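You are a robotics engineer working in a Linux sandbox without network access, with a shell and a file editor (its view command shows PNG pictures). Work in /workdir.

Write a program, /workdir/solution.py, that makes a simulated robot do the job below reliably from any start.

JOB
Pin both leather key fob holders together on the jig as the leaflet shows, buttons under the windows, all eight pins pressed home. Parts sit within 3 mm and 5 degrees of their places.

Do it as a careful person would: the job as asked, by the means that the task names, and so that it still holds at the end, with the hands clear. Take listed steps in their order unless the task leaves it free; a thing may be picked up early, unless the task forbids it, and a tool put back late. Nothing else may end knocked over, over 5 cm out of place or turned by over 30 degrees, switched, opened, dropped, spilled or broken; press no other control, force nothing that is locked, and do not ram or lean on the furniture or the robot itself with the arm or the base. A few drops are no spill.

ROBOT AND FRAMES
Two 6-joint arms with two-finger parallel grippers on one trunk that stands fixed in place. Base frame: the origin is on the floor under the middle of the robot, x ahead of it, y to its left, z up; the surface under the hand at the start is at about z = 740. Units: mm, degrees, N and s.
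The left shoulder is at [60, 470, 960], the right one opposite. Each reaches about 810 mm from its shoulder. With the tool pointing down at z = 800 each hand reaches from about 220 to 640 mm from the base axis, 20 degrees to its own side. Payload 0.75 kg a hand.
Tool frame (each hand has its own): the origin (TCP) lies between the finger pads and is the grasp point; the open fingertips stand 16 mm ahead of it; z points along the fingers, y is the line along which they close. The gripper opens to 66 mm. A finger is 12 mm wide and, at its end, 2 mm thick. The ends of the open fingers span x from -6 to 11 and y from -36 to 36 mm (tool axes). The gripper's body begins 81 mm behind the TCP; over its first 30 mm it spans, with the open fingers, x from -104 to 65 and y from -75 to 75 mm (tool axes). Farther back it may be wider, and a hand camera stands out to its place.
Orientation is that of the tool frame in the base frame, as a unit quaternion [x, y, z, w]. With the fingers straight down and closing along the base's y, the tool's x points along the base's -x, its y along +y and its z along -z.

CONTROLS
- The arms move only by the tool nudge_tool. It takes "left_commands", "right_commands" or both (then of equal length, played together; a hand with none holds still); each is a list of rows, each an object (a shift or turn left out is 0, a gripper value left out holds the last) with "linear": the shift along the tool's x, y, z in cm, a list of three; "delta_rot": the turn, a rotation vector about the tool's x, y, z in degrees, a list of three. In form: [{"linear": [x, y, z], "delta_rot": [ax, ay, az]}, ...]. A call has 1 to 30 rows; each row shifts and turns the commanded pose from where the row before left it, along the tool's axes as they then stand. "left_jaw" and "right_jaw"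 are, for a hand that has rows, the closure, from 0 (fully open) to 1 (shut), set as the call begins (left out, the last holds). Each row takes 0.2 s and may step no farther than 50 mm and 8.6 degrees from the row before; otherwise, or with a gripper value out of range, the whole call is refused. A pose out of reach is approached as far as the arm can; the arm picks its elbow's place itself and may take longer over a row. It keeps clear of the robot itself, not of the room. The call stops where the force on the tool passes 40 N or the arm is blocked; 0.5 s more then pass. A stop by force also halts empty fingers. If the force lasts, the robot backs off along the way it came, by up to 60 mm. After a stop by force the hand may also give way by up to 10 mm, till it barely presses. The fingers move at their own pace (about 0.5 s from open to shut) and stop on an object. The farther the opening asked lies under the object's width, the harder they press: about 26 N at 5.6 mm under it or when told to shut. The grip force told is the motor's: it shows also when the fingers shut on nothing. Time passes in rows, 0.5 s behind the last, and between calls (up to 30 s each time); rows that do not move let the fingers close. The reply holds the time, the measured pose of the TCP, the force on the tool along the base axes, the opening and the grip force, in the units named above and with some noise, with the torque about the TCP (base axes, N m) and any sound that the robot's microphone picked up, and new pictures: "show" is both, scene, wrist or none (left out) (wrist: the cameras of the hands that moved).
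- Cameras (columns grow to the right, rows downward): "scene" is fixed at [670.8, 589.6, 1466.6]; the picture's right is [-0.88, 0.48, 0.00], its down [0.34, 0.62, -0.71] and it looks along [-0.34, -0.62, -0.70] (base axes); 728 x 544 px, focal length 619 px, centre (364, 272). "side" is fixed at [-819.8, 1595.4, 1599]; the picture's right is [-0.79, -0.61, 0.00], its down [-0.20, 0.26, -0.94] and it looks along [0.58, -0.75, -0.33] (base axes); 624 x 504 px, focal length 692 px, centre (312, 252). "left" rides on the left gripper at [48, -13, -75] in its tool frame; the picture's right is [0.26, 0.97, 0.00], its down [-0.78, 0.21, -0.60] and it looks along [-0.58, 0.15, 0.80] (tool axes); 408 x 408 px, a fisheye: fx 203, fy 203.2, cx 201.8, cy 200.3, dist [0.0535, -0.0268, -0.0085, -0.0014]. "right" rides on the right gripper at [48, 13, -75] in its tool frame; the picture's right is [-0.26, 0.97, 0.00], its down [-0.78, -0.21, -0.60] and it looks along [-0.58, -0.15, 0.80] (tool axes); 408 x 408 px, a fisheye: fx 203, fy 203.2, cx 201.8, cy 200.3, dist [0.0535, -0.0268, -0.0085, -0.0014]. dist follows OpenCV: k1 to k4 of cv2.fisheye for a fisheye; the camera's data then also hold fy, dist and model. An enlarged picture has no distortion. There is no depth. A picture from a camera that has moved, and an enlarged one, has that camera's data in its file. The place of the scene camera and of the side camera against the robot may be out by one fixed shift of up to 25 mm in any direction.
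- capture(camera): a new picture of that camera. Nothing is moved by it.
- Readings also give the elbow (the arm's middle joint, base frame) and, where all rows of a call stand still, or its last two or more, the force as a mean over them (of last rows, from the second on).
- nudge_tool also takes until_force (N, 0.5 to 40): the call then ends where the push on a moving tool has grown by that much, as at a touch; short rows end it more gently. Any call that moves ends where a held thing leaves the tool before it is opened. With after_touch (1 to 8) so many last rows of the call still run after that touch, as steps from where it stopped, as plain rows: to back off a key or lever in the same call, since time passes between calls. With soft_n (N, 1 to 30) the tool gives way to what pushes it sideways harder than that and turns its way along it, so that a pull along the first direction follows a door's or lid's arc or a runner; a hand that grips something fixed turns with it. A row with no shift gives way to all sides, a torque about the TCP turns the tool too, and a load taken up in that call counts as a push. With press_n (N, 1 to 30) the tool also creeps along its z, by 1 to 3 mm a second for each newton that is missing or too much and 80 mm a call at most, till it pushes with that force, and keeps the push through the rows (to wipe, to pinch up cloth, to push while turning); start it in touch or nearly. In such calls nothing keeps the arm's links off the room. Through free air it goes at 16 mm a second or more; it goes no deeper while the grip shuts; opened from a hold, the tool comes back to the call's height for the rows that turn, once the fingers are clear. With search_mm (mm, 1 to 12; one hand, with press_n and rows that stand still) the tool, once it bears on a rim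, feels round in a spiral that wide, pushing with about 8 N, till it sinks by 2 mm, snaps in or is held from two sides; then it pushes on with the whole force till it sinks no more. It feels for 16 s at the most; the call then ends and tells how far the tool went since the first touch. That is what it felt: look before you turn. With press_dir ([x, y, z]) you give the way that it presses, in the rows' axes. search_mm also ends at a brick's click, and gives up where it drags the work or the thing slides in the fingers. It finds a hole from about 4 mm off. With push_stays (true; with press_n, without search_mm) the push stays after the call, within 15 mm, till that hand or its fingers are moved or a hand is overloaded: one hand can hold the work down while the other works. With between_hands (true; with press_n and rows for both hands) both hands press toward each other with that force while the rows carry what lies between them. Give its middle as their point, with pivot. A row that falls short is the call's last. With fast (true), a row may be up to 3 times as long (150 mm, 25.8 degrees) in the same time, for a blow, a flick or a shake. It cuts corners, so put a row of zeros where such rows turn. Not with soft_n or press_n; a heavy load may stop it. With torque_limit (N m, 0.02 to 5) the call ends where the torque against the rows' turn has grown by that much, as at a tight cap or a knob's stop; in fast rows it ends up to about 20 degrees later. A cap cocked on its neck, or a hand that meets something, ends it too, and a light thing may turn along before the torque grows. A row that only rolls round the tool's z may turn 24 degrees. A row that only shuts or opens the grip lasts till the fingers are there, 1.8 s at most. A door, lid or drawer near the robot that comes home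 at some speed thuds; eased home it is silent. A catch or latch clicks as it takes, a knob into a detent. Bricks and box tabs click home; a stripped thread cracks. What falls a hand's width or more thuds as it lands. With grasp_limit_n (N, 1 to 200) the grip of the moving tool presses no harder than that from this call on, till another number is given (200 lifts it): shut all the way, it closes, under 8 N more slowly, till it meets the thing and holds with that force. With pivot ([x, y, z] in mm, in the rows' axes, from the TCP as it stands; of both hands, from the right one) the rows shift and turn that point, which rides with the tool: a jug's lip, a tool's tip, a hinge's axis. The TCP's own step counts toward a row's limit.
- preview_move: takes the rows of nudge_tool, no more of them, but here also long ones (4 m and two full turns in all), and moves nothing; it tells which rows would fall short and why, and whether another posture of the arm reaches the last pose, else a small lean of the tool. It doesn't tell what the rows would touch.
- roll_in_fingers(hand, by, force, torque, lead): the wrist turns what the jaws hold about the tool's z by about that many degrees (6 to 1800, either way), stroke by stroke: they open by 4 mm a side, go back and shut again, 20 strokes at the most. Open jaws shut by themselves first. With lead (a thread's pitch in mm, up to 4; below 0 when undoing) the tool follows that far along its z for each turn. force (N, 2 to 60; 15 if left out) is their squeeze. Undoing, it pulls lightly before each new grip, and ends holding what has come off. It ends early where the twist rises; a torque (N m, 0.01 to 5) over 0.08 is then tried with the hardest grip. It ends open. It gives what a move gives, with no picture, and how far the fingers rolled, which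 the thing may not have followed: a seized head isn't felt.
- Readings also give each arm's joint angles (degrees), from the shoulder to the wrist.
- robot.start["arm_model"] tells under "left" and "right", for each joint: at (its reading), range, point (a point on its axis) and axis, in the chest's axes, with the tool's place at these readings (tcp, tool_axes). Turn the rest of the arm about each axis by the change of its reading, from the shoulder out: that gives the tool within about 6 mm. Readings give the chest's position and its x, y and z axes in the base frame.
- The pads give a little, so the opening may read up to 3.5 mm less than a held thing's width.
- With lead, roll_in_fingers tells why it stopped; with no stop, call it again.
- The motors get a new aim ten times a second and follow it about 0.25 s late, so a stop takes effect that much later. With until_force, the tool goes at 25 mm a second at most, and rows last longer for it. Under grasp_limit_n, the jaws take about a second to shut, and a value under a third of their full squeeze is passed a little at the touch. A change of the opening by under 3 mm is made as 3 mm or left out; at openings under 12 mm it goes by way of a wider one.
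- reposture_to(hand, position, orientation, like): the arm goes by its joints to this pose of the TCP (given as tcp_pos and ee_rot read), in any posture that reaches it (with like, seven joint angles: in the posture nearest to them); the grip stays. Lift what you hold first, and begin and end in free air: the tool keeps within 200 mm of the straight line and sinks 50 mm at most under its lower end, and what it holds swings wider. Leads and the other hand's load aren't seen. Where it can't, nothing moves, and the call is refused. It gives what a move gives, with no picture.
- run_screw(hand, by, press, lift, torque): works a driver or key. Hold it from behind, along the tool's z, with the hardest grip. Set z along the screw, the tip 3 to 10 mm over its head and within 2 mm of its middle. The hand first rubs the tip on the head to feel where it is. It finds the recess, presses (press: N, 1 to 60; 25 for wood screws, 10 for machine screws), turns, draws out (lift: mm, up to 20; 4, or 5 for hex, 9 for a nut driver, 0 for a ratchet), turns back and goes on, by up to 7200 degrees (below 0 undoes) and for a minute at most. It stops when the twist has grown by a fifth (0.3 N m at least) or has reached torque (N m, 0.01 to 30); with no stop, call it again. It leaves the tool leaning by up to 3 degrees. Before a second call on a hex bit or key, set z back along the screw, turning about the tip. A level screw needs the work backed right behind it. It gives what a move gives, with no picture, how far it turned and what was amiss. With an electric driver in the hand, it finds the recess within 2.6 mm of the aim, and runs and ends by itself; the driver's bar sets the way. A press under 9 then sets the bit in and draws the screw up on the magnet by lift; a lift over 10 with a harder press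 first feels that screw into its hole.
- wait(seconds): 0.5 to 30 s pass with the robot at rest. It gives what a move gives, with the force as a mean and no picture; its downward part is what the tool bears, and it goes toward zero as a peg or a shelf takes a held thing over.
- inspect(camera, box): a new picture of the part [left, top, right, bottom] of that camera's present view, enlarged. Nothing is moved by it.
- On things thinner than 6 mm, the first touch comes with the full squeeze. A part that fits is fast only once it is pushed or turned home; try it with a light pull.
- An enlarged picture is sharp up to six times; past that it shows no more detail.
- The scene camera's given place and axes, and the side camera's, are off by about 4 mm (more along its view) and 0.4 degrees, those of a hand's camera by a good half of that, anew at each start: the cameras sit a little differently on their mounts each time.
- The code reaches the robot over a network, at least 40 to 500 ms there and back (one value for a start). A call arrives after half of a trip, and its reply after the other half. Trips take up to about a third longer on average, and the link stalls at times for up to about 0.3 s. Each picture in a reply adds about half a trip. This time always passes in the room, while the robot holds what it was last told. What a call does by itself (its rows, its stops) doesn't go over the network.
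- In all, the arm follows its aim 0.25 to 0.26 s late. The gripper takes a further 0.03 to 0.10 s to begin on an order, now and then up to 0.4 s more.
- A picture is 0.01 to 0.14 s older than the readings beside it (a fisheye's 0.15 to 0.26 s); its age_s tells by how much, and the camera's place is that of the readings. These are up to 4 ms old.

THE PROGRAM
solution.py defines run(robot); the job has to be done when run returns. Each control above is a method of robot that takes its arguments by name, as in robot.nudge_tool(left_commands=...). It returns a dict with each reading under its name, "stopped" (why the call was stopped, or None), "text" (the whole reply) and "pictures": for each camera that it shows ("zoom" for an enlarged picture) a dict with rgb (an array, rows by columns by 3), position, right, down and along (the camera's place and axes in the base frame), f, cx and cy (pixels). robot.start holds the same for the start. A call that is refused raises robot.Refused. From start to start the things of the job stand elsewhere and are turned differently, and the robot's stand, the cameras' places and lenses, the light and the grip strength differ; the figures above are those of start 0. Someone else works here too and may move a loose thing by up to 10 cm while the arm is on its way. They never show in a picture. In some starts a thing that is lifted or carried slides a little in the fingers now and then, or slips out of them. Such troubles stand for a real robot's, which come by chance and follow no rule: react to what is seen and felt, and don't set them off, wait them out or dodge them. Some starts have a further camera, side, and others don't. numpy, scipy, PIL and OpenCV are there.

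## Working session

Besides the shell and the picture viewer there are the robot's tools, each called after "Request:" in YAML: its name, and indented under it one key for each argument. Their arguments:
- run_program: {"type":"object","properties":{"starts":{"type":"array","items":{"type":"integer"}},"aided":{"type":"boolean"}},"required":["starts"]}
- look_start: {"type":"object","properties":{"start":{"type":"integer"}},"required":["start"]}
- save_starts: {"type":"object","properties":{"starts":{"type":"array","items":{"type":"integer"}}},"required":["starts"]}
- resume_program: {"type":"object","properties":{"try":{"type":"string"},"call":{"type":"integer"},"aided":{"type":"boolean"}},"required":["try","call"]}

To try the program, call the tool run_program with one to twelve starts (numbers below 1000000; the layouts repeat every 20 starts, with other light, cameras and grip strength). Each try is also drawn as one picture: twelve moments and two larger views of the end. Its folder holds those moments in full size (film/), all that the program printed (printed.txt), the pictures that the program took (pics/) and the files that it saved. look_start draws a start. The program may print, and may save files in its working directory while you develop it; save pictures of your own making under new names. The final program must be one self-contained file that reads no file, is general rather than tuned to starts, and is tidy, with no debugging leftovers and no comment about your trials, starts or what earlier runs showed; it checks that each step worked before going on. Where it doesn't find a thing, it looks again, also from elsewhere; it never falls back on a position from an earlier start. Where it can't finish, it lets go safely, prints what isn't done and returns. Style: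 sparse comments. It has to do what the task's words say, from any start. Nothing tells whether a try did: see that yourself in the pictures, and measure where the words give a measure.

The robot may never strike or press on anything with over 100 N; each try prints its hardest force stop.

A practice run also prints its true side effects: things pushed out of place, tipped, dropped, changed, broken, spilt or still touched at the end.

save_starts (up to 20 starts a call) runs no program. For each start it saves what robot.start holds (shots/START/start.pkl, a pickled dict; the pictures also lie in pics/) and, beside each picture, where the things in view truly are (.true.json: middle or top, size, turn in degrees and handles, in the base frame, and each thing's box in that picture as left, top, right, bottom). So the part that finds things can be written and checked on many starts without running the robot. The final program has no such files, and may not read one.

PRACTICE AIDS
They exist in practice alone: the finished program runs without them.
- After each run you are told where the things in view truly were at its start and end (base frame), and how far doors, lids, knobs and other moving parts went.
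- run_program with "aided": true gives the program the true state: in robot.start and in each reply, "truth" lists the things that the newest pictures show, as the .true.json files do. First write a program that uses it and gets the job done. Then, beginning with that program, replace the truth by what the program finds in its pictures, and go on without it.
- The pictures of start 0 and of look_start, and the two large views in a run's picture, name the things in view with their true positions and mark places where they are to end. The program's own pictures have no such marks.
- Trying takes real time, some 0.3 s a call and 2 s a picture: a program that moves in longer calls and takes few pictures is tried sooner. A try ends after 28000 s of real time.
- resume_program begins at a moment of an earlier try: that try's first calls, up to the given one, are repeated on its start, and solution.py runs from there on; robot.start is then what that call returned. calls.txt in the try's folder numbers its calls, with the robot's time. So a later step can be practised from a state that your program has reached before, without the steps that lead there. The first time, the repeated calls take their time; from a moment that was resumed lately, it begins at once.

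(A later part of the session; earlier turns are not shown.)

```bash
cd /workdir && cat src/c_vision.py
```

```text
# ---------------------------------------------------------------- fitting the model to pictures

class View:
    """A picture with its lens, and the camera's pose as read and as it is now believed to be."""

    def __init__(self, picture):
        self.rgb = np.asarray(picture["rgb"]).astype(np.float32)
        self.size = np.array(self.rgb.shape[1::-1])
        self.focal = np.array([picture["f"], picture.get("fy", picture["f"])], float)
        self.centre = np.array([picture["cx"], picture["cy"]], float)
        self.dist = picture["dist"] if picture.get("model") == "fisheye" else None
        u, _, vt = np.linalg.svd(np.column_stack([picture["right"], picture["down"], picture["along"]]))
        self.read = pose(picture["position"], u @ vt)
        self.pose = self.read.copy()

    def bend(self, angle):
        k, a2 = self.dist, angle * angle
        return angle * (1 + a2 * (k[0] + a2 * (k[1] + a2 * (k[2] + a2 * k[3]))))

    def project(self, X):
        """Pixels of points in the base frame, and whether each is in the picture."""
        X = (np.asarray(X, float) - self.pose[:3, 3]) @ self.pose[:3, :3]
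        side = np.hypot(X[..., 0], X[..., 1]) + 1e-9
        angle = np.arctan2(side, X[..., 2])
        capped = np.minimum(angle, 1.3)
        radius = np.tan(capped) if self.dist is None else self.bend(capped)
        uv = X[..., :2] * (radius / side)[..., None] * self.focal + self.centre
        return uv, (angle < 1.08) & np.all((uv > 3) & (uv < self.size - 3), axis=-1)

    def rays(self, uv):
        """Unit rays through pixels, in the base frame."""
        xy = (np.asarray(uv, float) - self.centre) / self.focal
        radius = np.linalg.norm(xy, axis=-1) + 1e-9
        if self.dist is None:
            angle = np.arctan(radius)
        else:
            table = np.linspace(0, 1.3, 400)
            angle = np.interp(radius, self.bend(table), table)
        d = np.concatenate([xy * (np.sin(angle) / radius)[..., None], np.cos(angle)[..., None]], axis=-1)
        return d @ self.pose[:3, :3].T

    def sample(self, uv):
        uv = (uv - 0.5).astype(np.float32)
        return cv2.remap(self.rgb, uv[..., 0], uv[..., 1], cv2.INTER_LINEAR, borderMode=cv2.BORDER_REPLICATE)


def cast(bodies, origin, rays):
    """What each ray meets first: distance, number of the body, expected log colour."""
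    depth, owner, colour = np.full(len(rays), np.inf), np.full(len(rays), -1), np.zeros((len(rays), 3))
    for k, body in enumerate(bodies):
        R = body.pose[:3, :3]
        o, d = (origin - body.at) @ R, rays @ R
        for solid in body.shape.solids:
            to = solid.centre - o
            i = np.flatnonzero(to @ to - np.maximum(d @ to, 0) ** 2 < solid.radius ** 2)
            if len(i):
                t, normal = solid.hit(o, d[i])
                first = t < depth[i]
                i = i[first]
                depth[i], owner[i] = t[first], k
                shade = 0.0 if solid.smooth else 0.4 * (np.clip(normal[first] @ R[2], 0, 1)[:, None] - 1)
                colour[i] = LOG_COLOUR[solid.colour] + shade
    return depth, owner, colour


def silhouette(solid, eye):
    local = (solid.points - eye) @ frame_along(solid.centre - eye)
    flat = (1000 * local[:, :2] / np.maximum(local[:, 2:], 1)).astype(np.float32)
    return along_loop(solid.points[cv2.convexHull(flat, returnPoints=False)[:, 0]], 0.6)


TONE = np.array([[1 / 3, 1 / 3, 1 / 3], [1, -1, 0], [0, 1, -1]]) / np.array([[0.25], [0.1], [0.1]])


class Edges:
    """Visible edge points of some bodies in a view, each with a search line across it."""

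    def __init__(self, view, bodies, scene, reach, spacing=5.0):
        self.view, eye = view, view.pose[:3, 3]
        X, D, ink, size, who = [], [], [], [], []
        for body in bodies:
            lines = body.shape.lines + [silhouette(s, apply(inv(body.pose), eye)) + (None, 99)
                                        for s in body.shape.solids if s.smooth]
            for points, directions, mark, extent in lines:
                X.append(apply(body.pose, points))
                D.append(directions @ body.pose[:3, :3].T)
                ink.append(np.broadcast_to(np.nan if mark is None else mark, (len(points), 3)))
                size.append(np.full(len(points), extent))
                who.append(np.full(len(points), scene.index(body)))
        X, D, ink, size, who = (np.concatenate(a) for a in (X, D, ink, size, who))
        uv, seen = view.project(X)
        marked = ~np.isnan(ink[:, 0])
        distance = np.linalg.norm(X - eye, axis=1)
        seen &= size * view.focal[0] / distance > 7
        run = np.cumsum(np.minimum(np.linalg.norm(np.diff(uv, axis=0, prepend=uv[:1]), axis=1)
                                   * np.where(marked, 2, 1), spacing) / spacing).astype(int)
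        i = np.flatnonzero(seen & (np.diff(run, prepend=-1) > 0))
        X, D, ink, who, uv, marked, distance = (a[i] for a in (X, D, ink, who, uv, marked, distance))
        tangent = unit(view.project(X + 0.05 * D)[0] - uv)
        across = np.column_stack([tangent[:, 1], -tangent[:, 0]])
        inward = view.project(X + 0.05 * np.cross(UP, D))[0] - uv
        across[marked & (np.sum(inward * across, 1) < 0)] *= -1
        n = len(X)
        depth, owner, colour = cast(scene, eye, view.rays(np.vstack([uv + 1.5 * across, uv - 1.5 * across])))
        depth, owner = depth.reshape(2, n), owner.reshape(2, n)
        step = np.where(marked[:, None], ink, colour[:n]) - colour[n:]
        slack = 1.5 + 6 * distance / view.focal[0]
        mine = (owner == who) & (np.abs(depth - distance) < np.where(marked, slack, slack + 5))
        keep = mine.any(0) & (depth.min(0) > distance - slack - np.where(marked, 0, 5)) & (owner.min(0) >= 0)
        keep &= np.linalg.norm(step @ TONE.T, axis=1) > 0.5
        self.X, self.uv, self.across, self.tangent = X[keep], uv[keep], across[keep], tangent[keep]
        self.marked, self.offsets = marked[keep], np.arange(-reach, reach + 1.0)
        if keep.any():
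            self.measure(step[keep] @ TONE.T)

    def __len__(self):
        return len(self.X)

    def measure(self, expected):
        """How well each place on each search line matches the expected change of colour."""
        t = np.arange(self.offsets[0] - 2, self.offsets[-1] + 3)
        line = self.uv[:, None] + t[None, :, None] * self.across[:, None]
        side = np.where(self.marked, 0.4, 1.2)[:, None, None] * self.tangent[:, None]
        rgb = sum(self.view.sample(line + k * side) for k in (-1, 0, 1)) / 3
        tone = np.log(rgb + 6) @ TONE.T
        change = tone[:, 4:] - tone[:, :-4]
        strength = np.linalg.norm(expected, axis=1)[:, None]
        agree = np.einsum("ntc,nc->nt", change, expected) / strength
        cosine = agree / (np.linalg.norm(change, axis=2) + 1e-6)
        self.score = np.clip(agree / np.maximum(0.6 * strength, 0.8), 0, 1) * np.clip(cosine, 0, 1) ** 2
        slope = np.linalg.norm(rgb[:, 2:] - rgb[:, :-2], axis=2)
        before, middle, after = slope[:, :-2], slope[:, 1:-1], slope[:, 2:]
        peak = (middle >= before) & (middle > after)
        self.places = self.offsets + np.where(peak, 0.5 * (before - after) / np.minimum(before - 2 * middle + after, -1e-6), 0)
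        self.peaks = np.where(peak, self.score, 0)

    def jacobian(self, centre):
        """Pixels across the edge for each mm and degree that the points move about centre."""
        g = np.column_stack([np.sum((self.view.project(self.X + 0.05 * e)[0] - self.uv) * self.across, 1) / 0.05
                             for e in np.eye(3)])
        return np.hstack([g, np.radians(np.cross(self.X - centre, g))])


def search(edges, J, spread, rng):
    """The motion, within the prior's spread, that lays most edge points on matching edges."""
    score, reach = np.vstack([e.score for e in edges]), int(edges[0].offsets[-1])
    pick = rng.permutation(len(J))[:450]
    score, A = score[pick].astype(np.float32), (J[pick] @ spread).astype(np.float32)
    rows = np.arange(len(A))[None]
    mean, root = np.zeros(spread.shape[1]), np.eye(spread.shape[1])
    for _ in range(9):
        width = float(np.clip(0.3 * np.sqrt(np.median(np.sum((A @ root) ** 2, 1))), 0.7, 6))
        field = cv2.GaussianBlur(cv2.dilate(score, np.ones((1, 2 * int(width) + 1))), (0, 1), width)
        field[:, [0, -1]] = field.mean(1, keepdims=True)
        z = mean + rng.standard_normal((700, len(mean))) @ root.T
        index = np.clip(np.rint(z.astype(np.float32) @ A.T), -reach, reach).astype(int) + reach
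        merit = field[rows, index].mean(1) - 0.003 * np.sum(z * z, 1)
        best = z[np.argsort(-merit)[:35]]
        mean, root = best.mean(0), np.linalg.cholesky(1.3 * np.cov(best.T) + 1e-6 * np.eye(len(mean)))
    return mean


class Fit:
    """Outcome of a fit: share of edge points matched, their number, and the pose's information."""

    def __init__(self, share=0.0, count=0, information=None, centre=None):
        self.share, self.count, self.centre = share, count, centre
        self.information = np.zeros((6, 6)) if information is None else information


def fit(views, bodies, scene, centre, spread, move, rounds=3):
    """Finds the motion of the bodies against the views; move(M) carries out each step of it.

    The columns of spread are one standard deviation of the motion (shift, turn about centre).
    """
    rng = np.random.default_rng(0)
    total, result = np.zeros(spread.shape[1]), Fit()
    for k in range(rounds):
        reach = 5
        if k < rounds - 1:
            probe = [Edges(v, bodies, scene, 1, 15) for v in views]
            wander = [np.linalg.norm(e.jacobian(centre) @ spread, axis=1) for e in probe if len(e)]
            if not wander:
                return Fit()
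            reach = int(np.clip(2.5 * np.percentile(np.concatenate(wander), 80) / 4 ** k, 5, 90))
        edges = [e for e in (Edges(v, bodies, scene, reach) for v in views) if len(e)]
        if sum(map(len, edges)) < 8:
            return Fit()
        J = np.vstack([e.jacobian(centre) for e in edges])
        places, peaks = np.vstack([e.places for e in edges]), np.vstack([e.peaks for e in edges])
        A, rows = J @ spread, np.arange(len(J))
        z = search(edges, J, spread / 4 ** k, rng) / 4 ** k if reach > 6 else np.zeros(len(total))
        for width in (3, 2.5, 2, 1.5, 1.2, 1, 1):
            miss = places - (A @ z)[:, None]
            liking = peaks / (1 + (miss / width) ** 2) ** 2
            j = liking.argmax(1)
            w = 0.3 * liking[rows, j]
            z = np.linalg.solve((A.T * w) @ A + np.eye(len(z)), (A.T * w) @ places[rows, j] - total)
        total += z
        move(twist(spread @ z, centre))
        matched = (np.abs(miss[rows, j]) < 1.5) & (peaks[rows, j] > 0.25)
        result = Fit(matched.mean(), int(matched.sum()), (J.T * w) @ J, centre)
    return result


def spread_of(shift, angle):
    return np.diag(np.r_[np.broadcast_to(shift, 3), np.broadcast_to(angle, 3)].astype(float))


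def fit_camera(views, bodies, scene, centre, spread, rounds=3, riders=()):
    """Moves the views, and the bodies that ride with them, until they see the bodies where they are."""
    def move(M):
        for thing in (*views, *riders):
            thing.pose = inv(M) @ thing.pose
    return fit(views, bodies, scene, centre, spread, move, rounds)


def fit_body(views, body, scene, spread, rounds=3, centre=None):
    def move(M):
        body.pose = M @ body.pose
    others = [b for b in scene if b is not body]
    return fit(views, [body], others + [body], body.at.copy() if centre is None else centre, spread, move, rounds)


def board_colour(view, scene):
    """The log colour of the board in this picture, which everything else is judged against."""
    uv = (np.mgrid[0:1:40j, 0:1:40j].reshape(2, -1).T * 0.9 + 0.05) * view.size
    colour = cast(scene, view.pose[:3, 3], view.rays(uv))[2]
    seen = np.log(view.sample(uv[None])[0] + 6) - colour
    on_board = np.all(np.abs(colour) < 0.01, axis=1) & view.project(view.pose[:3, 3] + view.rays(uv))[1]
    return np.median(seen[on_board] if on_board.sum() > 20 else seen, axis=0)


def spot(view, body, scene, low, high):
    """Poses between two corners on the bench where the picture has the body's colour in the body's form."""
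    cell, solid = 1.5, body.shape.solids[0]
    level = body.at[2] + solid.centre[2] * body.pose[2, 2]
    x, y = np.meshgrid(np.arange(low[0], high[0], cell), np.arange(low[1], high[1], cell), indexing="ij")
    uv, seen = view.project(np.stack([x, y, np.full(x.shape, level)], -1))
    off = np.log(view.sample(uv) + 6) - board_colour(view, scene) - LOG_COLOUR[solid.colour]
    yellower = off[..., 1] - off[..., 2]
    if solid.colour == "brass":
        yellower = np.minimum(yellower - 0.1, 0)
    unlike = (off.mean(-1) / 0.6) ** 2 + ((off[..., 0] - off[..., 1]) / 0.2) ** 2 + (yellower / 0.25) ** 2
    likeness = (np.exp(-unlike / 2) * seen).astype(np.float32)
    for known in scene:
        if known.kind == "pin" or known.kind in LAYERS:
            cover = np.zeros(x.shape, np.uint8)
            for part in known.shape.solids:
                rays = apply(known.pose, part.points) - view.pose[:3, 3]
                on_level = view.pose[:2, 3] + rays[:, :2] * (level - view.pose[2, 3]) / np.minimum(rays[:, 2:], -1)
                cv2.fillConvexPoly(cover, cv2.convexHull(((on_level - low)[:, ::-1] / cell).astype(np.int32)), 1)
            likeness[cv2.dilate(cover, np.ones((5, 5))) > 0] *= 0 if known.kind == body.kind else 0.6

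    n = int(np.linalg.norm(solid.points, axis=1).max() / cell) + 12
    grid = np.mgrid[-n:n + 1, -n:n + 1, 0:1].reshape(3, -1).T * cell
    scores, yaws = [], np.arange(0, 360, 15)
    for yaw in yaws:
        turned = Body(body.kind, body.shape, pose(R=rot_z(yaw) @ body.pose[:3, :3]))
        _, owner, colour = cast([turned], 1000 * UP, unit(grid - 1000 * UP))
        hue = colour - LOG_COLOUR[solid.colour]
        inside = ((owner == 0) & (np.ptp(hue, axis=1) < 0.01)).reshape(2 * n + 1, -1).astype(np.float32)
        around = cv2.dilate(inside, np.ones((9, 9))) - cv2.dilate(inside, np.ones((3, 3)))
        scores.append(cv2.filter2D(likeness, -1, inside / inside.sum() - around / around.sum()))
    best = np.max(scores, axis=0)
    if solid.colour == "brass":
        too_wide = cv2.blur(likeness, (25, 25)) > 0.3
        best[cv2.dilate(too_wide.astype(np.uint8), np.ones((31, 31))) > 0] *= 0.3
    while best.max() > 0.18:
        i, j = np.unravel_index(best.argmax(), best.shape)
        yaw = yaws[np.argmax([s[i, j] for s in scores])]
        yield pose([x[i, j], y[i, j], body.at[2]], rot_z(yaw) @ body.pose[:3, :3])
        best[np.hypot(x - x[i, j], y - y[i, j]) < 0.6 * solid.radius + 5] = 0
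```

```bash
cd /workdir && cat src/d_arm.py
```

```text
# ---------------------------------------------------------------- the arms

class Trouble(Exception):
    """A step did not work out; it may be tried again."""


def hinge(axis, angles):
    """Turns about the x (0), y (1) or z (2) axis, for any number of angles."""
    c, s = np.cos(np.radians(angles)), np.sin(np.radians(angles))
    i, j = (axis + 1) % 3, (axis + 2) % 3
    R = np.zeros(np.shape(angles) + (3, 3))
    R[..., axis, axis], R[..., i, i], R[..., j, j], R[..., i, j], R[..., j, i] = 1, c, c, -s, s
    return R


class Chain:
    """An arm's kinematics. Its angles are zero with the arm stretched straight up."""

    def __init__(self, start, side):
        model = start["arm_model"][side]
        P = np.array(model["point"]) + start["chest position"]
        upper = P[3] - P[1]
        self.shoulder = P[1]
        self.lengths = [np.linalg.norm(upper), np.linalg.norm(P[5] - P[3]), math.dist(model["tcp"], model["point"][5])]
        sign = math.copysign(1, model["axis"][0][2])
        crank = math.degrees(math.atan2(math.hypot(*upper[:2]), upper[2])) - model["at"][1]
        self.signs, self.zeros = np.array([sign, 1, 1, sign, 1, sign]), np.array([0, crank, -crank, 0, 0, 0])
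        self.low, self.high = (np.delete(model["range"], 2, 0) + self.zeros[:, None]).T
        self.low[2], self.low[4] = 14, 6
        self.high[1] += 3  # the shoulder works well right up to its limit

    def settle(self, angles, M):
        """The joint angles that agree best with the rounded readings of both the joints and the tool."""
        q = np.delete(angles, 2) * self.signs + self.zeros
        J = self.jacobian(q)
        return q + np.linalg.solve(J.T @ J + 1.2 * np.eye(6), J.T @ gap_between(self.forward(q), M))

    def links(self, q):
        """The tool's pose, and each joint's axis and a point on it."""
        R, p, axes, points = np.eye(3), self.shoulder, [], []
        for k, (axis, length) in enumerate(zip((2, 1, 1, 2, 1, 2), (0, *self.lengths[:2], 0, self.lengths[2], 0))):
            R = R @ hinge(axis, q[..., k])
            axes.append(R[..., axis])
            points.append(p + 0 * R[..., 2])
            p = p + R[..., 2] * length
        return pose(p, R), np.stack(axes, -2), np.stack(points, -2)

    def forward(self, q):
        return self.links(q)[0]

    def jacobian(self, q):
        M, axes, points = self.links(q)
        return np.hstack([np.radians(np.cross(axes, M[:3, 3] - points)), axes]).T

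    def levers(self, q):
        """How the hand's weight loads each joint."""
        M, axes, points = self.links(q)
        weight = M[..., :3, :] @ [-25, 0, -110, 1]
        return np.cross(weight[..., None, :] - points, axes)[..., 2] / [500, 500, 300, 100, 100, 100]

    def inverse(self, M):
        a, b, c = self.lengths
        w = M[..., :3, 3] - M[..., :3, 2] * c - self.shoulder
        d = np.minimum(np.linalg.norm(w, axis=-1), a + b - 1e-6)
        heading = np.degrees(np.arctan2(w[..., 1], w[..., 0]))
        slope = np.degrees(np.arctan2(np.hypot(w[..., 0], w[..., 1]), w[..., 2]))
        upper = slope - np.degrees(np.arccos((a * a + d * d - b * b) / (2 * a * d)))
        fore = slope + np.degrees(np.arccos((b * b + d * d - a * a) / (2 * b * d)))
        W = np.swapaxes(hinge(2, heading) @ hinge(1, fore), -1, -2) @ M[..., :3, :3]
        wrist = [np.arctan2(W[..., 1, 2], W[..., 0, 2]), np.arccos(np.clip(W[..., 2, 2], -1, 1)),
                 np.arctan2(W[..., 2, 1], -W[..., 2, 0])]
        return np.stack([heading, upper, fore - upper, *np.degrees(wrist)], -1)

    def room(self, q):
        """Degrees to the nearest limit, a straight elbow or wrist included."""
        return np.minimum(q - self.low, self.high - q).min(-1)


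class Calibration:
    """Where the tool truly is at given joint readings, learnt from the pictures by a Kalman filter.

    The state: a passing and a lasting offset of each joint, its sag, the shoulder's place, the tool's mount.
    """
    SPREAD = np.r_[0.1, 0.1, 0.1, 0.25, 0.2, 0.25, 1.5, 1.5, 1.5, 2, 2, 2, 0.01, 1.5, 1.5, 1.5, 1.5, 0.5,
                   20, 20, 5, 1.5, 1.5, 1.5, 0.4, 0.4, 0.4]

    def __init__(self, chain):
        self.chain, self.x, self.P = chain, np.zeros(len(self.SPREAD)), np.diag(self.SPREAD ** 2)
        self.posture = np.zeros(6)

    def offsets(self, q):
        return self.x[:6] + self.x[6:12] + self.x[12:18] * self.chain.levers(q)

    def true_pose(self, q):
        M = self.chain.forward(q + self.offsets(q))
        return pose(self.x[18:21]) @ M @ twist(self.x[21:], np.zeros(3))

    def joints_for(self, T):
        true = self.chain.inverse(pose(-self.x[18:21]) @ T @ inv(twist(self.x[21:], np.zeros(3))))
        q = true - self.offsets(true - self.offsets(true))
        q[..., 2] *= true[..., 2] > 8
        return q

    def slopes(self, q):
        J, R = self.chain.jacobian(q + self.offsets(q)), self.true_pose(q)[:3, :3]
        return np.hstack([J, J, J * self.chain.levers(q), np.eye(6, 3), np.kron(np.eye(2), R)])

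    def spread(self, q):
        H = self.slopes(q)
        return np.linalg.cholesky(H @ self.P @ H.T + 1e-6 * np.eye(6))

    def age(self, q):
        """The passing offsets fade with the distance from the posture in which they were learnt."""
        keep, self.posture = math.exp(-np.abs(q - self.posture) @ [8, 8, 6, 3, 3, 1.5] / 150), q
        self.x[:6] *= keep
        self.P[:6] *= keep
        self.P[:, :6] *= keep
        self.P[:6, :6] += np.diag(self.SPREAD[:6] ** 2) * (1 - keep ** 2)

    def doubt(self, factor):
        self.P[:6, :6] += np.diag((factor * self.SPREAD[:6]) ** 2)

    def learn(self, q, seen, information):
        floor = np.diag([0.1, 0.1, 0.1, 0.04, 0.04, 0.04]) ** 2
        H = self.slopes(q)
        S = H @ self.P @ H.T
        for _ in range(2):
            self.x += self.P @ H.T @ np.linalg.solve(S + 1e-5 * np.eye(6), gap_between(self.true_pose(q), seen))
        noise = np.linalg.inv(information + 1e-6 * np.eye(6)) + floor
        self.P -= self.P @ H.T @ np.linalg.solve(S + noise, H @ self.P)
        self.P = (self.P + self.P.T) / 2


class Friction:
    """Each joint sags under its load, and follows its command only beyond a dead band (play).

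    A Kalman filter learns two errors of the commanded pose: one that lasts, and one that wanders as the tool moves.
    """
    STIFFNESS = np.array([3000, 4700, 3900, 2700, 2700, 2700])  # N mm for each degree
    SAG = np.array([0, 1.22, 0.46, 0.52, 0.24, 0])
    PLAY, PLAY_BY_LOAD = np.array([0.15, 0.06, 0.42, 0.18, 0.21, 0.18]), np.array([0, 0.78, 0, 0, 0, 0])
    WANDER, FADING = np.repeat([0.75, 0.125], 3), np.repeat([0.05, 0.015], 3)

    def __init__(self, chain, q):
        self.chain, self.x, self.P = chain, np.zeros(12), np.diag(np.tile(self.WANDER, 2) ** 2)
        _, play, gearing = self.terms(q)
        unknown = np.linalg.inv(gearing[:, :6]) * 0.6 * play
        self.P[:6, :6] += unknown @ unknown.T

    def terms(self, q):
        """The sag and the play in a posture, and what the errors do to its joint angles."""
        load, G = self.chain.levers(q), np.linalg.inv(self.chain.jacobian(q))
        lever = self.chain.forward(q)[:3, 3] - self.chain.shoulder
        gearing = np.hstack([G[:, :3], G[:, 3:] + np.radians(np.cross(lever, G[:, :3])), G])
        return self.SAG * load, self.PLAY + self.PLAY_BY_LOAD * np.abs(load), gearing

    def lag(self, q, way):
        sag, play, gearing = self.terms(q)
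        return sag + gearing[:, :6] @ self.x[:6] - way * play

    def response(self, pull, play):
        return pull - np.clip(0.94 * pull, -play, play)

    def errors(self, distances):
        """For moves of these lengths, samples of the errors that they may end with."""
        z = np.random.default_rng(0).standard_normal((12, 18))
        z = np.vstack([z, -z]) / np.sqrt(np.mean(z ** 2, 0))
        now = self.x + z[:, :12] @ np.linalg.cholesky(self.P + 1e-9 * np.eye(12)).T
        keep = np.exp(-np.outer(distances, np.r_[np.zeros(6), self.FADING]))[:, None]
        return keep * now + np.sqrt(1 - keep ** 2) * np.tile(self.WANDER * z[:, 12:], 2)

    def age(self, distance, angle):
        keep = np.exp(-np.r_[np.full(6, 1e-5 * distance), self.FADING * distance + np.repeat([0.02, 0.7], 3) * angle])
        self.x[6:] *= keep[6:]
        self.P = self.P * np.outer(keep, keep) + np.diag((1 - keep ** 2) * np.tile(self.WANDER, 2) ** 2)

    def learn(self, q, command, way):
        """Learns from the joints that trail their command; way is 0 for the others."""
        sag, play, H = self.terms(q)
        gain = self.P @ H.T @ np.linalg.inv(H @ self.P @ H.T + np.diag(np.where(way, 0.055, 100) ** 2))
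        self.x += gain @ np.clip(q - command - sag + way * play - H @ self.x, -1.5, 1.5)
        self.P -= gain @ H @ self.P


class Arm:
    """Moves are planned in joint angles and sent as rows, with each joint's friction allowed for."""

    def __init__(self, robot, side):
        self.robot, self.side, self.sign = robot, side, 1 if side == "left" else -1
        self.chain = Chain(robot.start, side)
        self.calibration = Calibration(self.chain)
        self.sounds = set()
        self.note(robot.start)
        self.take_over()
        self.lens = View(robot.start["pictures"][side])
        self.camera = inv(self.read) @ self.lens.read
        self.fingers = [Body("finger", finger_shape(k), pose(), k) for k in (1, -1)]
        self.palm = Body("palm", palm_shape(self.sign), pose())
        self.held, self.hold = None, None
        self.aim, self.snags = None, []  # the pose being made for, and those at which something went wrong

    def note(self, reply):
        def get(name):
            return np.array(reply[f"{self.side}_{name}"], float)
        self.reply, self.gap = reply, float(get("finger_gap"))
        self.sounds.update(re.findall(r"\w+", " ".join(re.findall(r"heard:.*", reply.get("text", "")))))
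        self.read = pose(get("tcp_pos"), Rotation.from_quat(get("ee_rot")).as_matrix())
        self.q = self.chain.settle(get("joint angles"), self.read)

    def take_over(self):
        """Goes on from an arm at rest, whose command is known only to within the play of its joints."""
        self.friction = Friction(self.chain, self.q)
        self.command = self.q - 0.75 * self.friction.lag(self.q, 0)

    @property
    def pose(self):
        return self.calibration.true_pose(self.q)

    def riders(self):
        """The hand's own parts and what it holds, each put where it now is."""
        T = self.palm.pose = self.pose
        for finger in self.fingers:
            finger.pose = T @ pose([0, finger.side * self.gap / 2, 0])
        if self.held:
            self.held.pose = T @ self.hold
        return self.fingers + [self.palm] + [self.held] * bool(self.held)

    def send(self, waypoints, still=0, opening=None, **options):
        """Commands these joint angles, a row each. Returns why the arm stopped early, or None."""
        rows, M = [], self.chain.forward(self.command)
        for q in waypoints:
            step = inv(M) @ self.chain.forward(q)
            shift, turned = step[:3, 3].round(1), turn_of(step[:3, :3]).round(2)
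            rows.append({"linear": (shift / 10).tolist(), "delta_rot": turned.tolist()})
            M = M @ pose(shift, turn(turned))
            self.friction.age(np.linalg.norm(shift), np.linalg.norm(turned))
        rows += [{"linear": [0, 0, 0]}] * still
        if opening is not None:
            options[f"{self.side}_jaw"] = float(np.clip(1 - opening / 66, 0, 1))
        for k in range(0, len(rows), 30):
            self.note(self.robot.nudge_tool(**{f"{self.side}_commands": rows[k:k + 30]}, **options))
            if self.reply["stopped"]:
                self.take_over()
                return self.reply["stopped"]
        self.command = self.chain.inverse(M)
        return None

    def line(self, a, b, step):
        """Joint angles from a to b, close enough for one row each."""
        for n in range(1 + int(np.abs(b - a).max() / 9), 200):
            points = np.linspace(a, b, n + 1)
            M = self.chain.forward(points)
            turned = Rotation.from_matrix(M[1:, :3, :3] @ np.swapaxes(M[:-1, :3, :3], 1, 2)).magnitude()
            if np.linalg.norm(np.diff(M[:, :3, 3], axis=0), axis=1).max() < step and np.degrees(turned.max()) < 8:
                break
        return list(points[1:])

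    def follow(self, path, step=40, **options):
        """Goes through these joint angles, which end in free air."""
        waypoints, q, command = [], self.q, self.command
        for goal in path:
            change = goal - q
            lag, take_up = (np.where(np.abs(change) > 0.05, self.friction.lag(at, np.sign(change)), q - command)
                            for at in (goal, q))
            if np.abs(change).max() > 0.5 and np.abs(q - take_up - command).max() > 0.5:
                waypoints += 2 * waypoints[-1:] + self.line(command, q - take_up, 45)  # dwell, then take up the play
                command = q - take_up
            waypoints += self.line(command, goal - lag, step)
            q, command = goal, goal - lag
        stopped = self.send(waypoints, **options)
        if not stopped:
            self.friction.learn(self.q, self.command, np.sign(change) * (np.abs(change) > 0.3))
        return stopped

    def slide(self, shift, step=5, **options):
        """Shifts the command without turning it, which the arm follows more exactly than any turn."""
        M, n = self.chain.forward(self.command), int(np.linalg.norm(shift) / step) + 1
        return self.send([self.chain.inverse(shifted(M, np.multiply(shift, k / n))) for k in range(1, n + 1)], **options)

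    def trim(self, point, goal, weight, onward=0.0, push=None):
        """Brings a point given in tool axes to goal by the slide that is expected to miss least.

        A miss in height counts by weight, and the swerve that a further descent would begin with by
        onward. Where there may be a touch, push is its force, and the slide is kept short.
        """
        T, q, friction = self.pose, self.q, self.friction
        J = self.chain.jacobian(q + self.calibration.offsets(q))
        at_point = J[:3] + np.radians(np.cross(J[3:].T, T[:3, :3] @ point)).T
        sag, play, gearing = friction.terms(q)
        per_shift = np.linalg.inv(self.chain.jacobian(self.command))[:, :3]
        pull = self.command + sag - q + np.degrees(at_point[2]) * (push or 0) / friction.STIFFNESS
        shift = wanted = goal - apply(T, point)
        rng, thrift = np.random.default_rng(0), 0.001 if push is None else 0.03 / (1 + push) ** 2
        for width in (8, 4, 2, 1, 0.4, 0.15):
            tries = shift + np.vstack([np.zeros(3), width * rng.standard_normal((150, 3))])
            pulls = pull + (tries @ per_shift.T)[:, None] + friction.errors(np.linalg.norm(tries, axis=1)) @ gearing.T
            moved = friction.response(pulls, play)
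            swerve = friction.response(pulls - moved - 3 * per_shift[:, 2], play) @ at_point.T + 3 * UP
            misses = (moved @ at_point.T - wanted) * [1, 1, weight], onward * swerve * [1, 1, 0.3]
            cost = sum(np.sum(miss ** 2, 2).mean(1) for miss in misses) + thrift * np.sum((tries - wanted) ** 2, 1)
            best = np.argmin(cost)
            shift, expected = tries[best], moved[best].mean(0)
        if self.slide(shift, 5, still=1 if push is None else 3):
            raise Trouble(f"the {self.side} hand met something")
        if push is None:
            way = np.sign(expected + self.q - q)
            friction.learn(self.q, self.command, way * (np.maximum(way * (self.q - q), way * expected) > 0.07 * play + 0.05))

    def sink(self, point, goal, push=None):
        """Lowers the point to goal without turning back, steering as it goes."""
        above, owed = (apply(self.pose, point) - goal)[2], 0
        for _ in range(8 if push is None else 5):
            if above < 0.8:
                break
            if not owed:
                known = copy.deepcopy(self.friction)
            before, aim = above, max(0.6 * above - 1.2, 0)
            self.trim(point, goal + aim * UP, 0.5 if above > 3 else 0.8, 0.7, push)
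            above = (apply(self.pose, point) - goal)[2]
            owed = 0 if before - above > 0.4 else owed + max(before - aim, 3)
            if owed > 11:
                self.friction = known
                if push is None and above > 3:
                    raise Trouble(f"the {self.side} hand was held up")
                break

    def home_in(self, point, goal, tolerance, slack, push=None):
        """Trims till the point is at goal, within slack mm in height, or nearly so."""
        for n in range(10):
            miss = apply(self.pose, point) - goal
            level = abs(miss[2]) < slack + 0.1 * n
            if level and np.abs(miss[:2]).max() < tolerance + 0.04 * n:
                break
            self.trim(point, goal, 0.35 if level else 1.2, 0, push)

    def miss(self, T, points):
        """How far some points of the tool are off their places at pose T: aside at worst, and above."""
        off = apply(self.pose, points) - apply(T, points)
        return np.hypot(off[:, 0], off[:, 1]).max(), off[:, 2].mean()

    def set_jaws(self, opening, **options):
        return self.send([], 4, opening, **options)


def tool_axes(heading, tilt, roll=0.0):
    """Fingers down, leaning toward heading by tilt; with no roll the camera trails on the low side."""
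    return hinge(2, heading) @ hinge(1, 180 - np.asarray(tilt, float)) @ hinge(2, roll)
```

```bash
cd /workdir && cat src/e_bench.py
```

```text
# ---------------------------------------------------------------- what is where

LYING = rot_y(90)


def sure(result, share=0.5, count=30):
    return result.share >= share and result.count >= count


def alike(body, place, other):
    """Of the poses in which a thing looks as it does at place, the one nearest to another."""
    x = place[:3, :3].T @ other[:3, 0]
    angle = math.degrees(math.atan2(x[1], x[0]))
    return place @ pose(R=rot_z({"pin": angle, "plain shell": 180 * round(angle / 180)}.get(body.kind, 0)))


def flat_turn(body, place):
    """How a thing in this pose would be turned if it lay flat."""
    return rot_z(yaw_of(place[:, 2:])) @ LYING if body.kind == "pin" else rot_z(yaw_of(place))


def best_of(tries):
    return max(tries, key=lambda t: t[0].count * t[0].share)


class Bench:
    """The model of the bench, kept in step with what the cameras see."""

    def __init__(self, robot):
        self.robot = robot
        self.arms = [Arm(robot, "left"), Arm(robot, "right")]
        self.board = Body("board", board_shape(), pose())
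        self.jig = Body("jig", jig_shape(), pose([-9, 0, NEST_Z]))
        self.fixed = [self.board, self.jig] + [Body("rack", rack_shape(), pose([-120, 279 * k, BOARD_Z])) for k in (1, -1)]
        self.fixed.append(Body("rests", rests_shape(), pose()))
        self.leaflet = Body("leaflet", leaflet_shape(), pose([190, -70, TABLE_Z + 2]))
        self.platform = Body("platform", platform_shape(), pose())
        self.parts = {}
        for k, colour in LEATHER.items():
            for kind, shape, y, z in (("plain shell", plain_shape(colour), 155, 765), ("welt", welt_shape(), 243, 759),
                                      ("window shell", window_shape(colour), 331, 759)):
                self.parts[kind, k] = Body(kind, shape, pose([35, k * y, z]), k)
        self.loose = list(self.parts.values())
        self.rests = {body: body.pose for body in self.loose}
        for k, colour in REMOTE.items():
            self.parts["remote", k] = Body("remote", remote_shape(colour), pose([0, 0, BOARD_Z + 8.9]), k)
        self.pin_shape = pin_shape()

    @property
    def pins(self):
        return [body for body in self.loose if body.kind == "pin"]

    def bodies(self, arm=None):
        resting = [b for b in self.loose if all(b is not a.held for a in self.arms)]
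        return self.fixed + [self.leaflet, self.platform] + resting + (arm.riders() if arm else [])

    def place_of(self, kind, side):
        return self.jig.pose @ pose([0, side * NEST_Y, LAYERS[kind]])

    def terrain(self, without=None, ghosts=()):
        return Terrain([b for b in self.bodies() if b is not without] + list(ghosts))

    def stacks(self):
        """The parts as they will lie on the jig."""
        return [Body(b.kind, b.shape, self.place_of(b.kind, b.side)) for b in self.parts.values()]

    def settle(self, body):
        """Lays a thing that was let go flat on what is under it."""
        R, rind = flat_turn(body, body.pose), rind_of(body.shape)
        base = np.array([-PIN_RADIUS * UP]) if body.kind == "pin" else rind @ R.T
        body.pose = alike(body, pose([*body.at[:2], (self.terrain(body).under(base + body.at) - base[:, 2]).max()], R), body.pose)

    # ---- pictures

    def picture(self, arm, around=None):
        """A new picture from the hand: the whole of it, or enlarged around some points."""
        if around is None:
            view = View(self.robot.capture(camera=arm.side)["pictures"][arm.side])
        else:
            arm.lens.pose = arm.pose @ arm.camera
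            uv = arm.lens.project(around)[0]
            half = np.clip(np.ptp(uv, axis=0).max() / 2, 34, 150)
            middle = np.clip((uv.min(0) + uv.max(0)) / 2, half, arm.lens.size - half)
            box = [int(v) for v in (*(middle - half), *(middle + half))]
            view = View(self.robot.inspect(camera=arm.side, box=box)["pictures"]["zoom"])
        view.pose = arm.pose @ arm.camera
        return view

    def look(self, arm, around=None, skip=None, insist=True):
        """Takes a wide picture, and a close one if asked, and learns from them where the hand is."""
        marks = [b for b in self.bodies() if b in self.fixed or (b.kind in LAYERS and b is not skip)]
        arm.note(self.robot.wait(seconds=0.5))
        arm.calibration.age(arm.q)
        views = [self.picture(arm)]
        if not self.register(arm, views, marks, (0.7, 4, 10) if insist else (0.7, 2)) and insist:
            raise Trouble(f"the {arm.side} camera can't make out the bench")
        if around is not None:
            views.append(self.picture(arm, around() if callable(around) else around))
        return views

    def sharpen(self, arm, views, marks):
        """Learns from a close picture just where the hand is against these marks."""
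        calibration, scene, T = arm.calibration, self.bodies(arm), arm.pose
        calibration.doubt(0.3)
        result = fit_camera(views[1:], marks, scene, T[:3, 3], calibration.spread(arm.q), 3, arm.riders())
        if sure(result, 0.45, 30):
            calibration.learn(arm.q, views[1].pose @ inv(arm.camera), result.information)
        for view in views:
            view.pose = arm.pose @ arm.camera

    def register(self, arm, views, marks, doubts):
        calibration = arm.calibration
        for doubt in doubts:
            calibration.doubt(doubt)
            scene, T = self.bodies(arm), arm.pose
            result = fit_camera(views, marks, scene, T[:3, 3], calibration.spread(arm.q), 4, arm.riders())
            if sure(result, 0.45, 60) or sure(result, 0.8, 30):
                calibration.learn(arm.q, views[0].pose @ inv(arm.camera), result.information)
                return True
            for view in views:
                view.pose = T @ arm.camera
        return False

    def measure_fingers(self, arm):
        """Finds how the camera sits against the fingertips."""
        tips = apply(arm.pose, box((-8, 14), (-40, 40), (2, 18)))
        view = self.picture(arm, tips)
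        scene, T = self.bodies(arm), arm.pose
        result = fit_camera([view], arm.fingers, scene, view.pose[:3, 3].copy(), spread_of(2.5, 0.25), 4)
        if not sure(result, 0.5, 80):
            raise Trouble(f"the {arm.side} camera can't make out its fingers")
        arm.camera = inv(T) @ view.pose

    def measure_hold(self, arm, views):
        """Finds how the held thing sits in the fingers. Returns whether it could."""
        body, T, tries = arm.held, arm.pose, []
        for shift, angle in ((1.5, 3), (3, 7), (5, 14)):
            spread = np.kron(np.eye(2), T[:3, :3]) @ spread_of([shift, 0.5, shift], [0.5 * angle, angle, 0.5 * angle])
            tries.append((fit_body(views, body, self.bodies(arm), spread, 4, apply(T, PAD)), body.pose))
            if sure(tries[-1][0], 0.65, 25):
                break
        result, place = best_of(tries)
        if sure(result, 0.45, 25):
            arm.hold = inv(T) @ place
        return sure(result, 0.45, 25)

    # ---- finding things

    def find_kit(self, views):
        """Finds the board with its kit, wherever it lies in front of the robot; the fixed cameras are trusted most."""
        kit, found, likely = self.fixed + self.loose, [], (500, -40, 0)
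        starts = [np.array([x, y, 0]) for x in range(380, 661, 40) for y in range(-160, 161, 40)]
        for view in views:
            tilt, tries = 0.5 if view.dist is None else 3, []
            for start in sorted(starts, key=lambda p: math.dist(p, likely)):
                view.pose = shifted(view.read, -start)
                result = fit_camera([view], kit, kit, self.jig.at, spread_of([20, 20, 12], [tilt, tilt, 3]), 4)
                tries.append((result, view.pose))
                if sure(result, 0.6, 200):
                    break
            result, view.pose = best_of(tries)
            if sure(result, 0.4, 150):
                found.append((result.share - tilt / 10, view))
                likely = (view.read @ inv(view.pose))[:3, 3] * [1, 1, 0]
        if not found:
            raise Trouble("the kit was not found")
        best = max(found, key=lambda f: f[0])[1]
        M = best.read @ inv(best.pose)
        M = pose([*apply(M, BOARD_Z * UP)[:2], 0], rot_z(yaw_of(M)))
        for thing in kit + views:
            thing.pose = M @ thing.pose
        self.find_leaflet([view for _, view in found])

    def find_leaflet(self, views):
        tries = []
        for x in (160, 195, 230):
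            for y in range(-200, 121, 64):
                self.leaflet.pose = self.board.pose @ pose([x, y, TABLE_Z + 2])
                spread = spread_of([18, 30, 0.1], [0.01, 0.01, 5])
                tries.append((fit_body(views, self.leaflet, self.bodies(), spread), self.leaflet.pose))
        self.leaflet.pose = max(tries, key=lambda t: t[0].count)[1]

    def refit(self, arm, views, body, start, shift, angle):
        """Fits a thing that lies about, within the freedom that its lying leaves it. Returns the fit and the pose."""
        body.pose = start
        level = abs(lean_of(body.pose) - 90 * (body.kind == "pin")) < 2
        tilt = (1 if body.kind == "pin" else 0.3 + 0.1 * angle) if level else 0.7 * angle
        spread = spread_of([shift, shift, 0.3 + (0.05 if level else 0.4) * shift], [tilt, tilt, angle])
        return fit_body(views, body, self.bodies(arm), spread, 4), body.pose

    def guesses(self, body, place, view):
        """The ways in which a thing spotted at this place may be lying."""
        terrain, eye, rind = self.terrain(body), view.pose[:3, 3], rind_of(body.shape)
        ray, turns = unit(place[:3, 3] - eye), [place[:3, :3], rot_z(180) @ place[:3, :3]]
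        near = apply(place, np.vstack([rind, rind * [-1, -1, -1]]) * 1.2)
        floor = terrain.under(near)
        if np.ptp(floor) > 3:
            uphill = np.r_[(floor - floor.mean()) @ near[:, :2], 0]
            for R, angle in [(R, angle) for R in turns for angle in (14, 30, 48)]:
                turns.append(turn(angle * unit(np.cross(-R[:, 2] if body.kind == "pin" else uphill, UP))) @ R)
        poses = []
        for R in turns + [rot_y(180)] * (body.kind == "pin"):
            base = np.array([-PIN_RADIUS * UP]) if body.kind == "pin" and abs(R[2, 2]) < 0.1 else rind @ R.T
            for dx, dy in ((0, 0), (-6, -6), (-6, 6), (6, -6), (6, 6)):
                at = place[:3, 3]
                for _ in range(2):
                    z = (terrain.under(base + at + [dx, dy, 0]) - base[:, 2]).max()
                    at = eye + ray * (z - eye[2]) / ray[2]
                if all(M[1] is not R or abs(M[0][2] - z) > 4 for M in poses):
                    poses.append((at, R))
        return [pose(at, R) for at, R in poses]

    def confirm(self, arm, body, place, wide):
        """Looks closely at a place where a thing was spotted, and puts it in the model if it is there."""
        before, body.pose = body.pose, place
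        radius = np.linalg.norm(corners_of(body) - body.at, axis=1).max()
        view = self.picture(arm, body.at + radius * np.vstack([np.eye(3), -np.eye(3)]))
        result, body.pose = best_of([self.refit(arm, [view], body, M, 3, 9) for M in self.guesses(body, place, wide)])
        twin = any(b is not body and b.kind == body.kind and math.dist(b.at, body.at) < 9 for b in self.loose)
        if twin or not sure(result, 0.5, 25):
            body.pose = before
            return False
        body.pose = alike(body, body.pose, before)
        if body not in self.loose:
            self.loose.append(body)
        return True

    def spy(self, arm, body, shift=np.zeros(3)):
        """Brings the pose of a thing under the hand up to date; it may have gone by up to shift. Returns whether it could."""
        before = body.pose
        views = self.look(arm, lambda: np.vstack([corners_of(body, 4) + k * shift for k in (0, 1)]), body, False)
        tries = [self.refit(arm, views, body, shifted(before, k * shift), 3, 4)
                 for k in np.linspace(0, 1, 1 + int(np.linalg.norm(shift) / 3.5))]
        if not sure(best_of(tries)[0], 0.65):
            tries.append(self.refit(arm, views, body, before, 7, 12))
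        if not sure(best_of(tries)[0], 0.55):
            flat = pose(before[:3, 3], flat_turn(body, before))
            tries += [self.refit(arm, views, body, M, 3, 9) for M in self.guesses(body, flat, views[0])]
        result, place = best_of(tries)
        found = sure(result, 0.48)
        body.pose = alike(body, place, before) if found else before
        return found

    def track(self, arm, views, body):
        """Follows a part that may have slid on its stack. Returns whether it is still to be seen."""
        before, tries = body.pose, []
        for shift in (1, 3):
            body.pose = before
            spread = spread_of([shift, shift, 0.01], [0.01, 0.01, shift])
            tries.append((fit_body(views, body, self.bodies(arm), spread, 4), body.pose))
        result, place = best_of(tries)
        body.pose = place if sure(result, 0.45) else before
        return sure(result, 0.45)

    def seek(self, arm, view, body, most=1):
        """Looks in a wide picture for a thing that is not in the model, or for more pins."""
        rest = {"pin": 752, "remote": BOARD_Z + 8.9, "plain shell": 760}.get(body.kind, 755)
        probe = Body(body.kind, body.shape, pose([0, 0, rest], LYING if body.kind == "pin" else np.eye(3)))
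        scene, eye, misses = self.bodies(arm), view.pose[:3, 3], 0
        for place in spot(view, probe, scene, *(self.board.at[:2] + [[-260, -520], [260, 520]])):
            ray = unit(place[:3, 3] - eye)
            first = scene[cast(scene, eye, ray[None])[1][0]]
            if first.kind in ("finger", "palm", "platform", "leaflet") or ray[2] > -0.55:
                continue
            if any(np.linalg.norm(np.cross(b.at - eye, ray)) < (8 if b in scene else 18)
                   for b in self.loose if b.kind == body.kind):
                continue
            if self.confirm(arm, body, place, view):
                body, most = Body("pin", self.pin_shape, pose()), most - 1
            else:
                misses += 1
            if most == 0 or misses == (5 if probe.kind == "pin" else 2):
                return

    @property
    def missing(self):
        return [body for body in self.parts.values() if body not in self.loose]

    def seek_missing(self, arm, view):
        for body in self.missing:
            self.seek(arm, view, body)
        if len(self.pins) < 8:
            self.seek(arm, view, Body("pin", self.pin_shape, pose()), 8 - len(self.pins))
```

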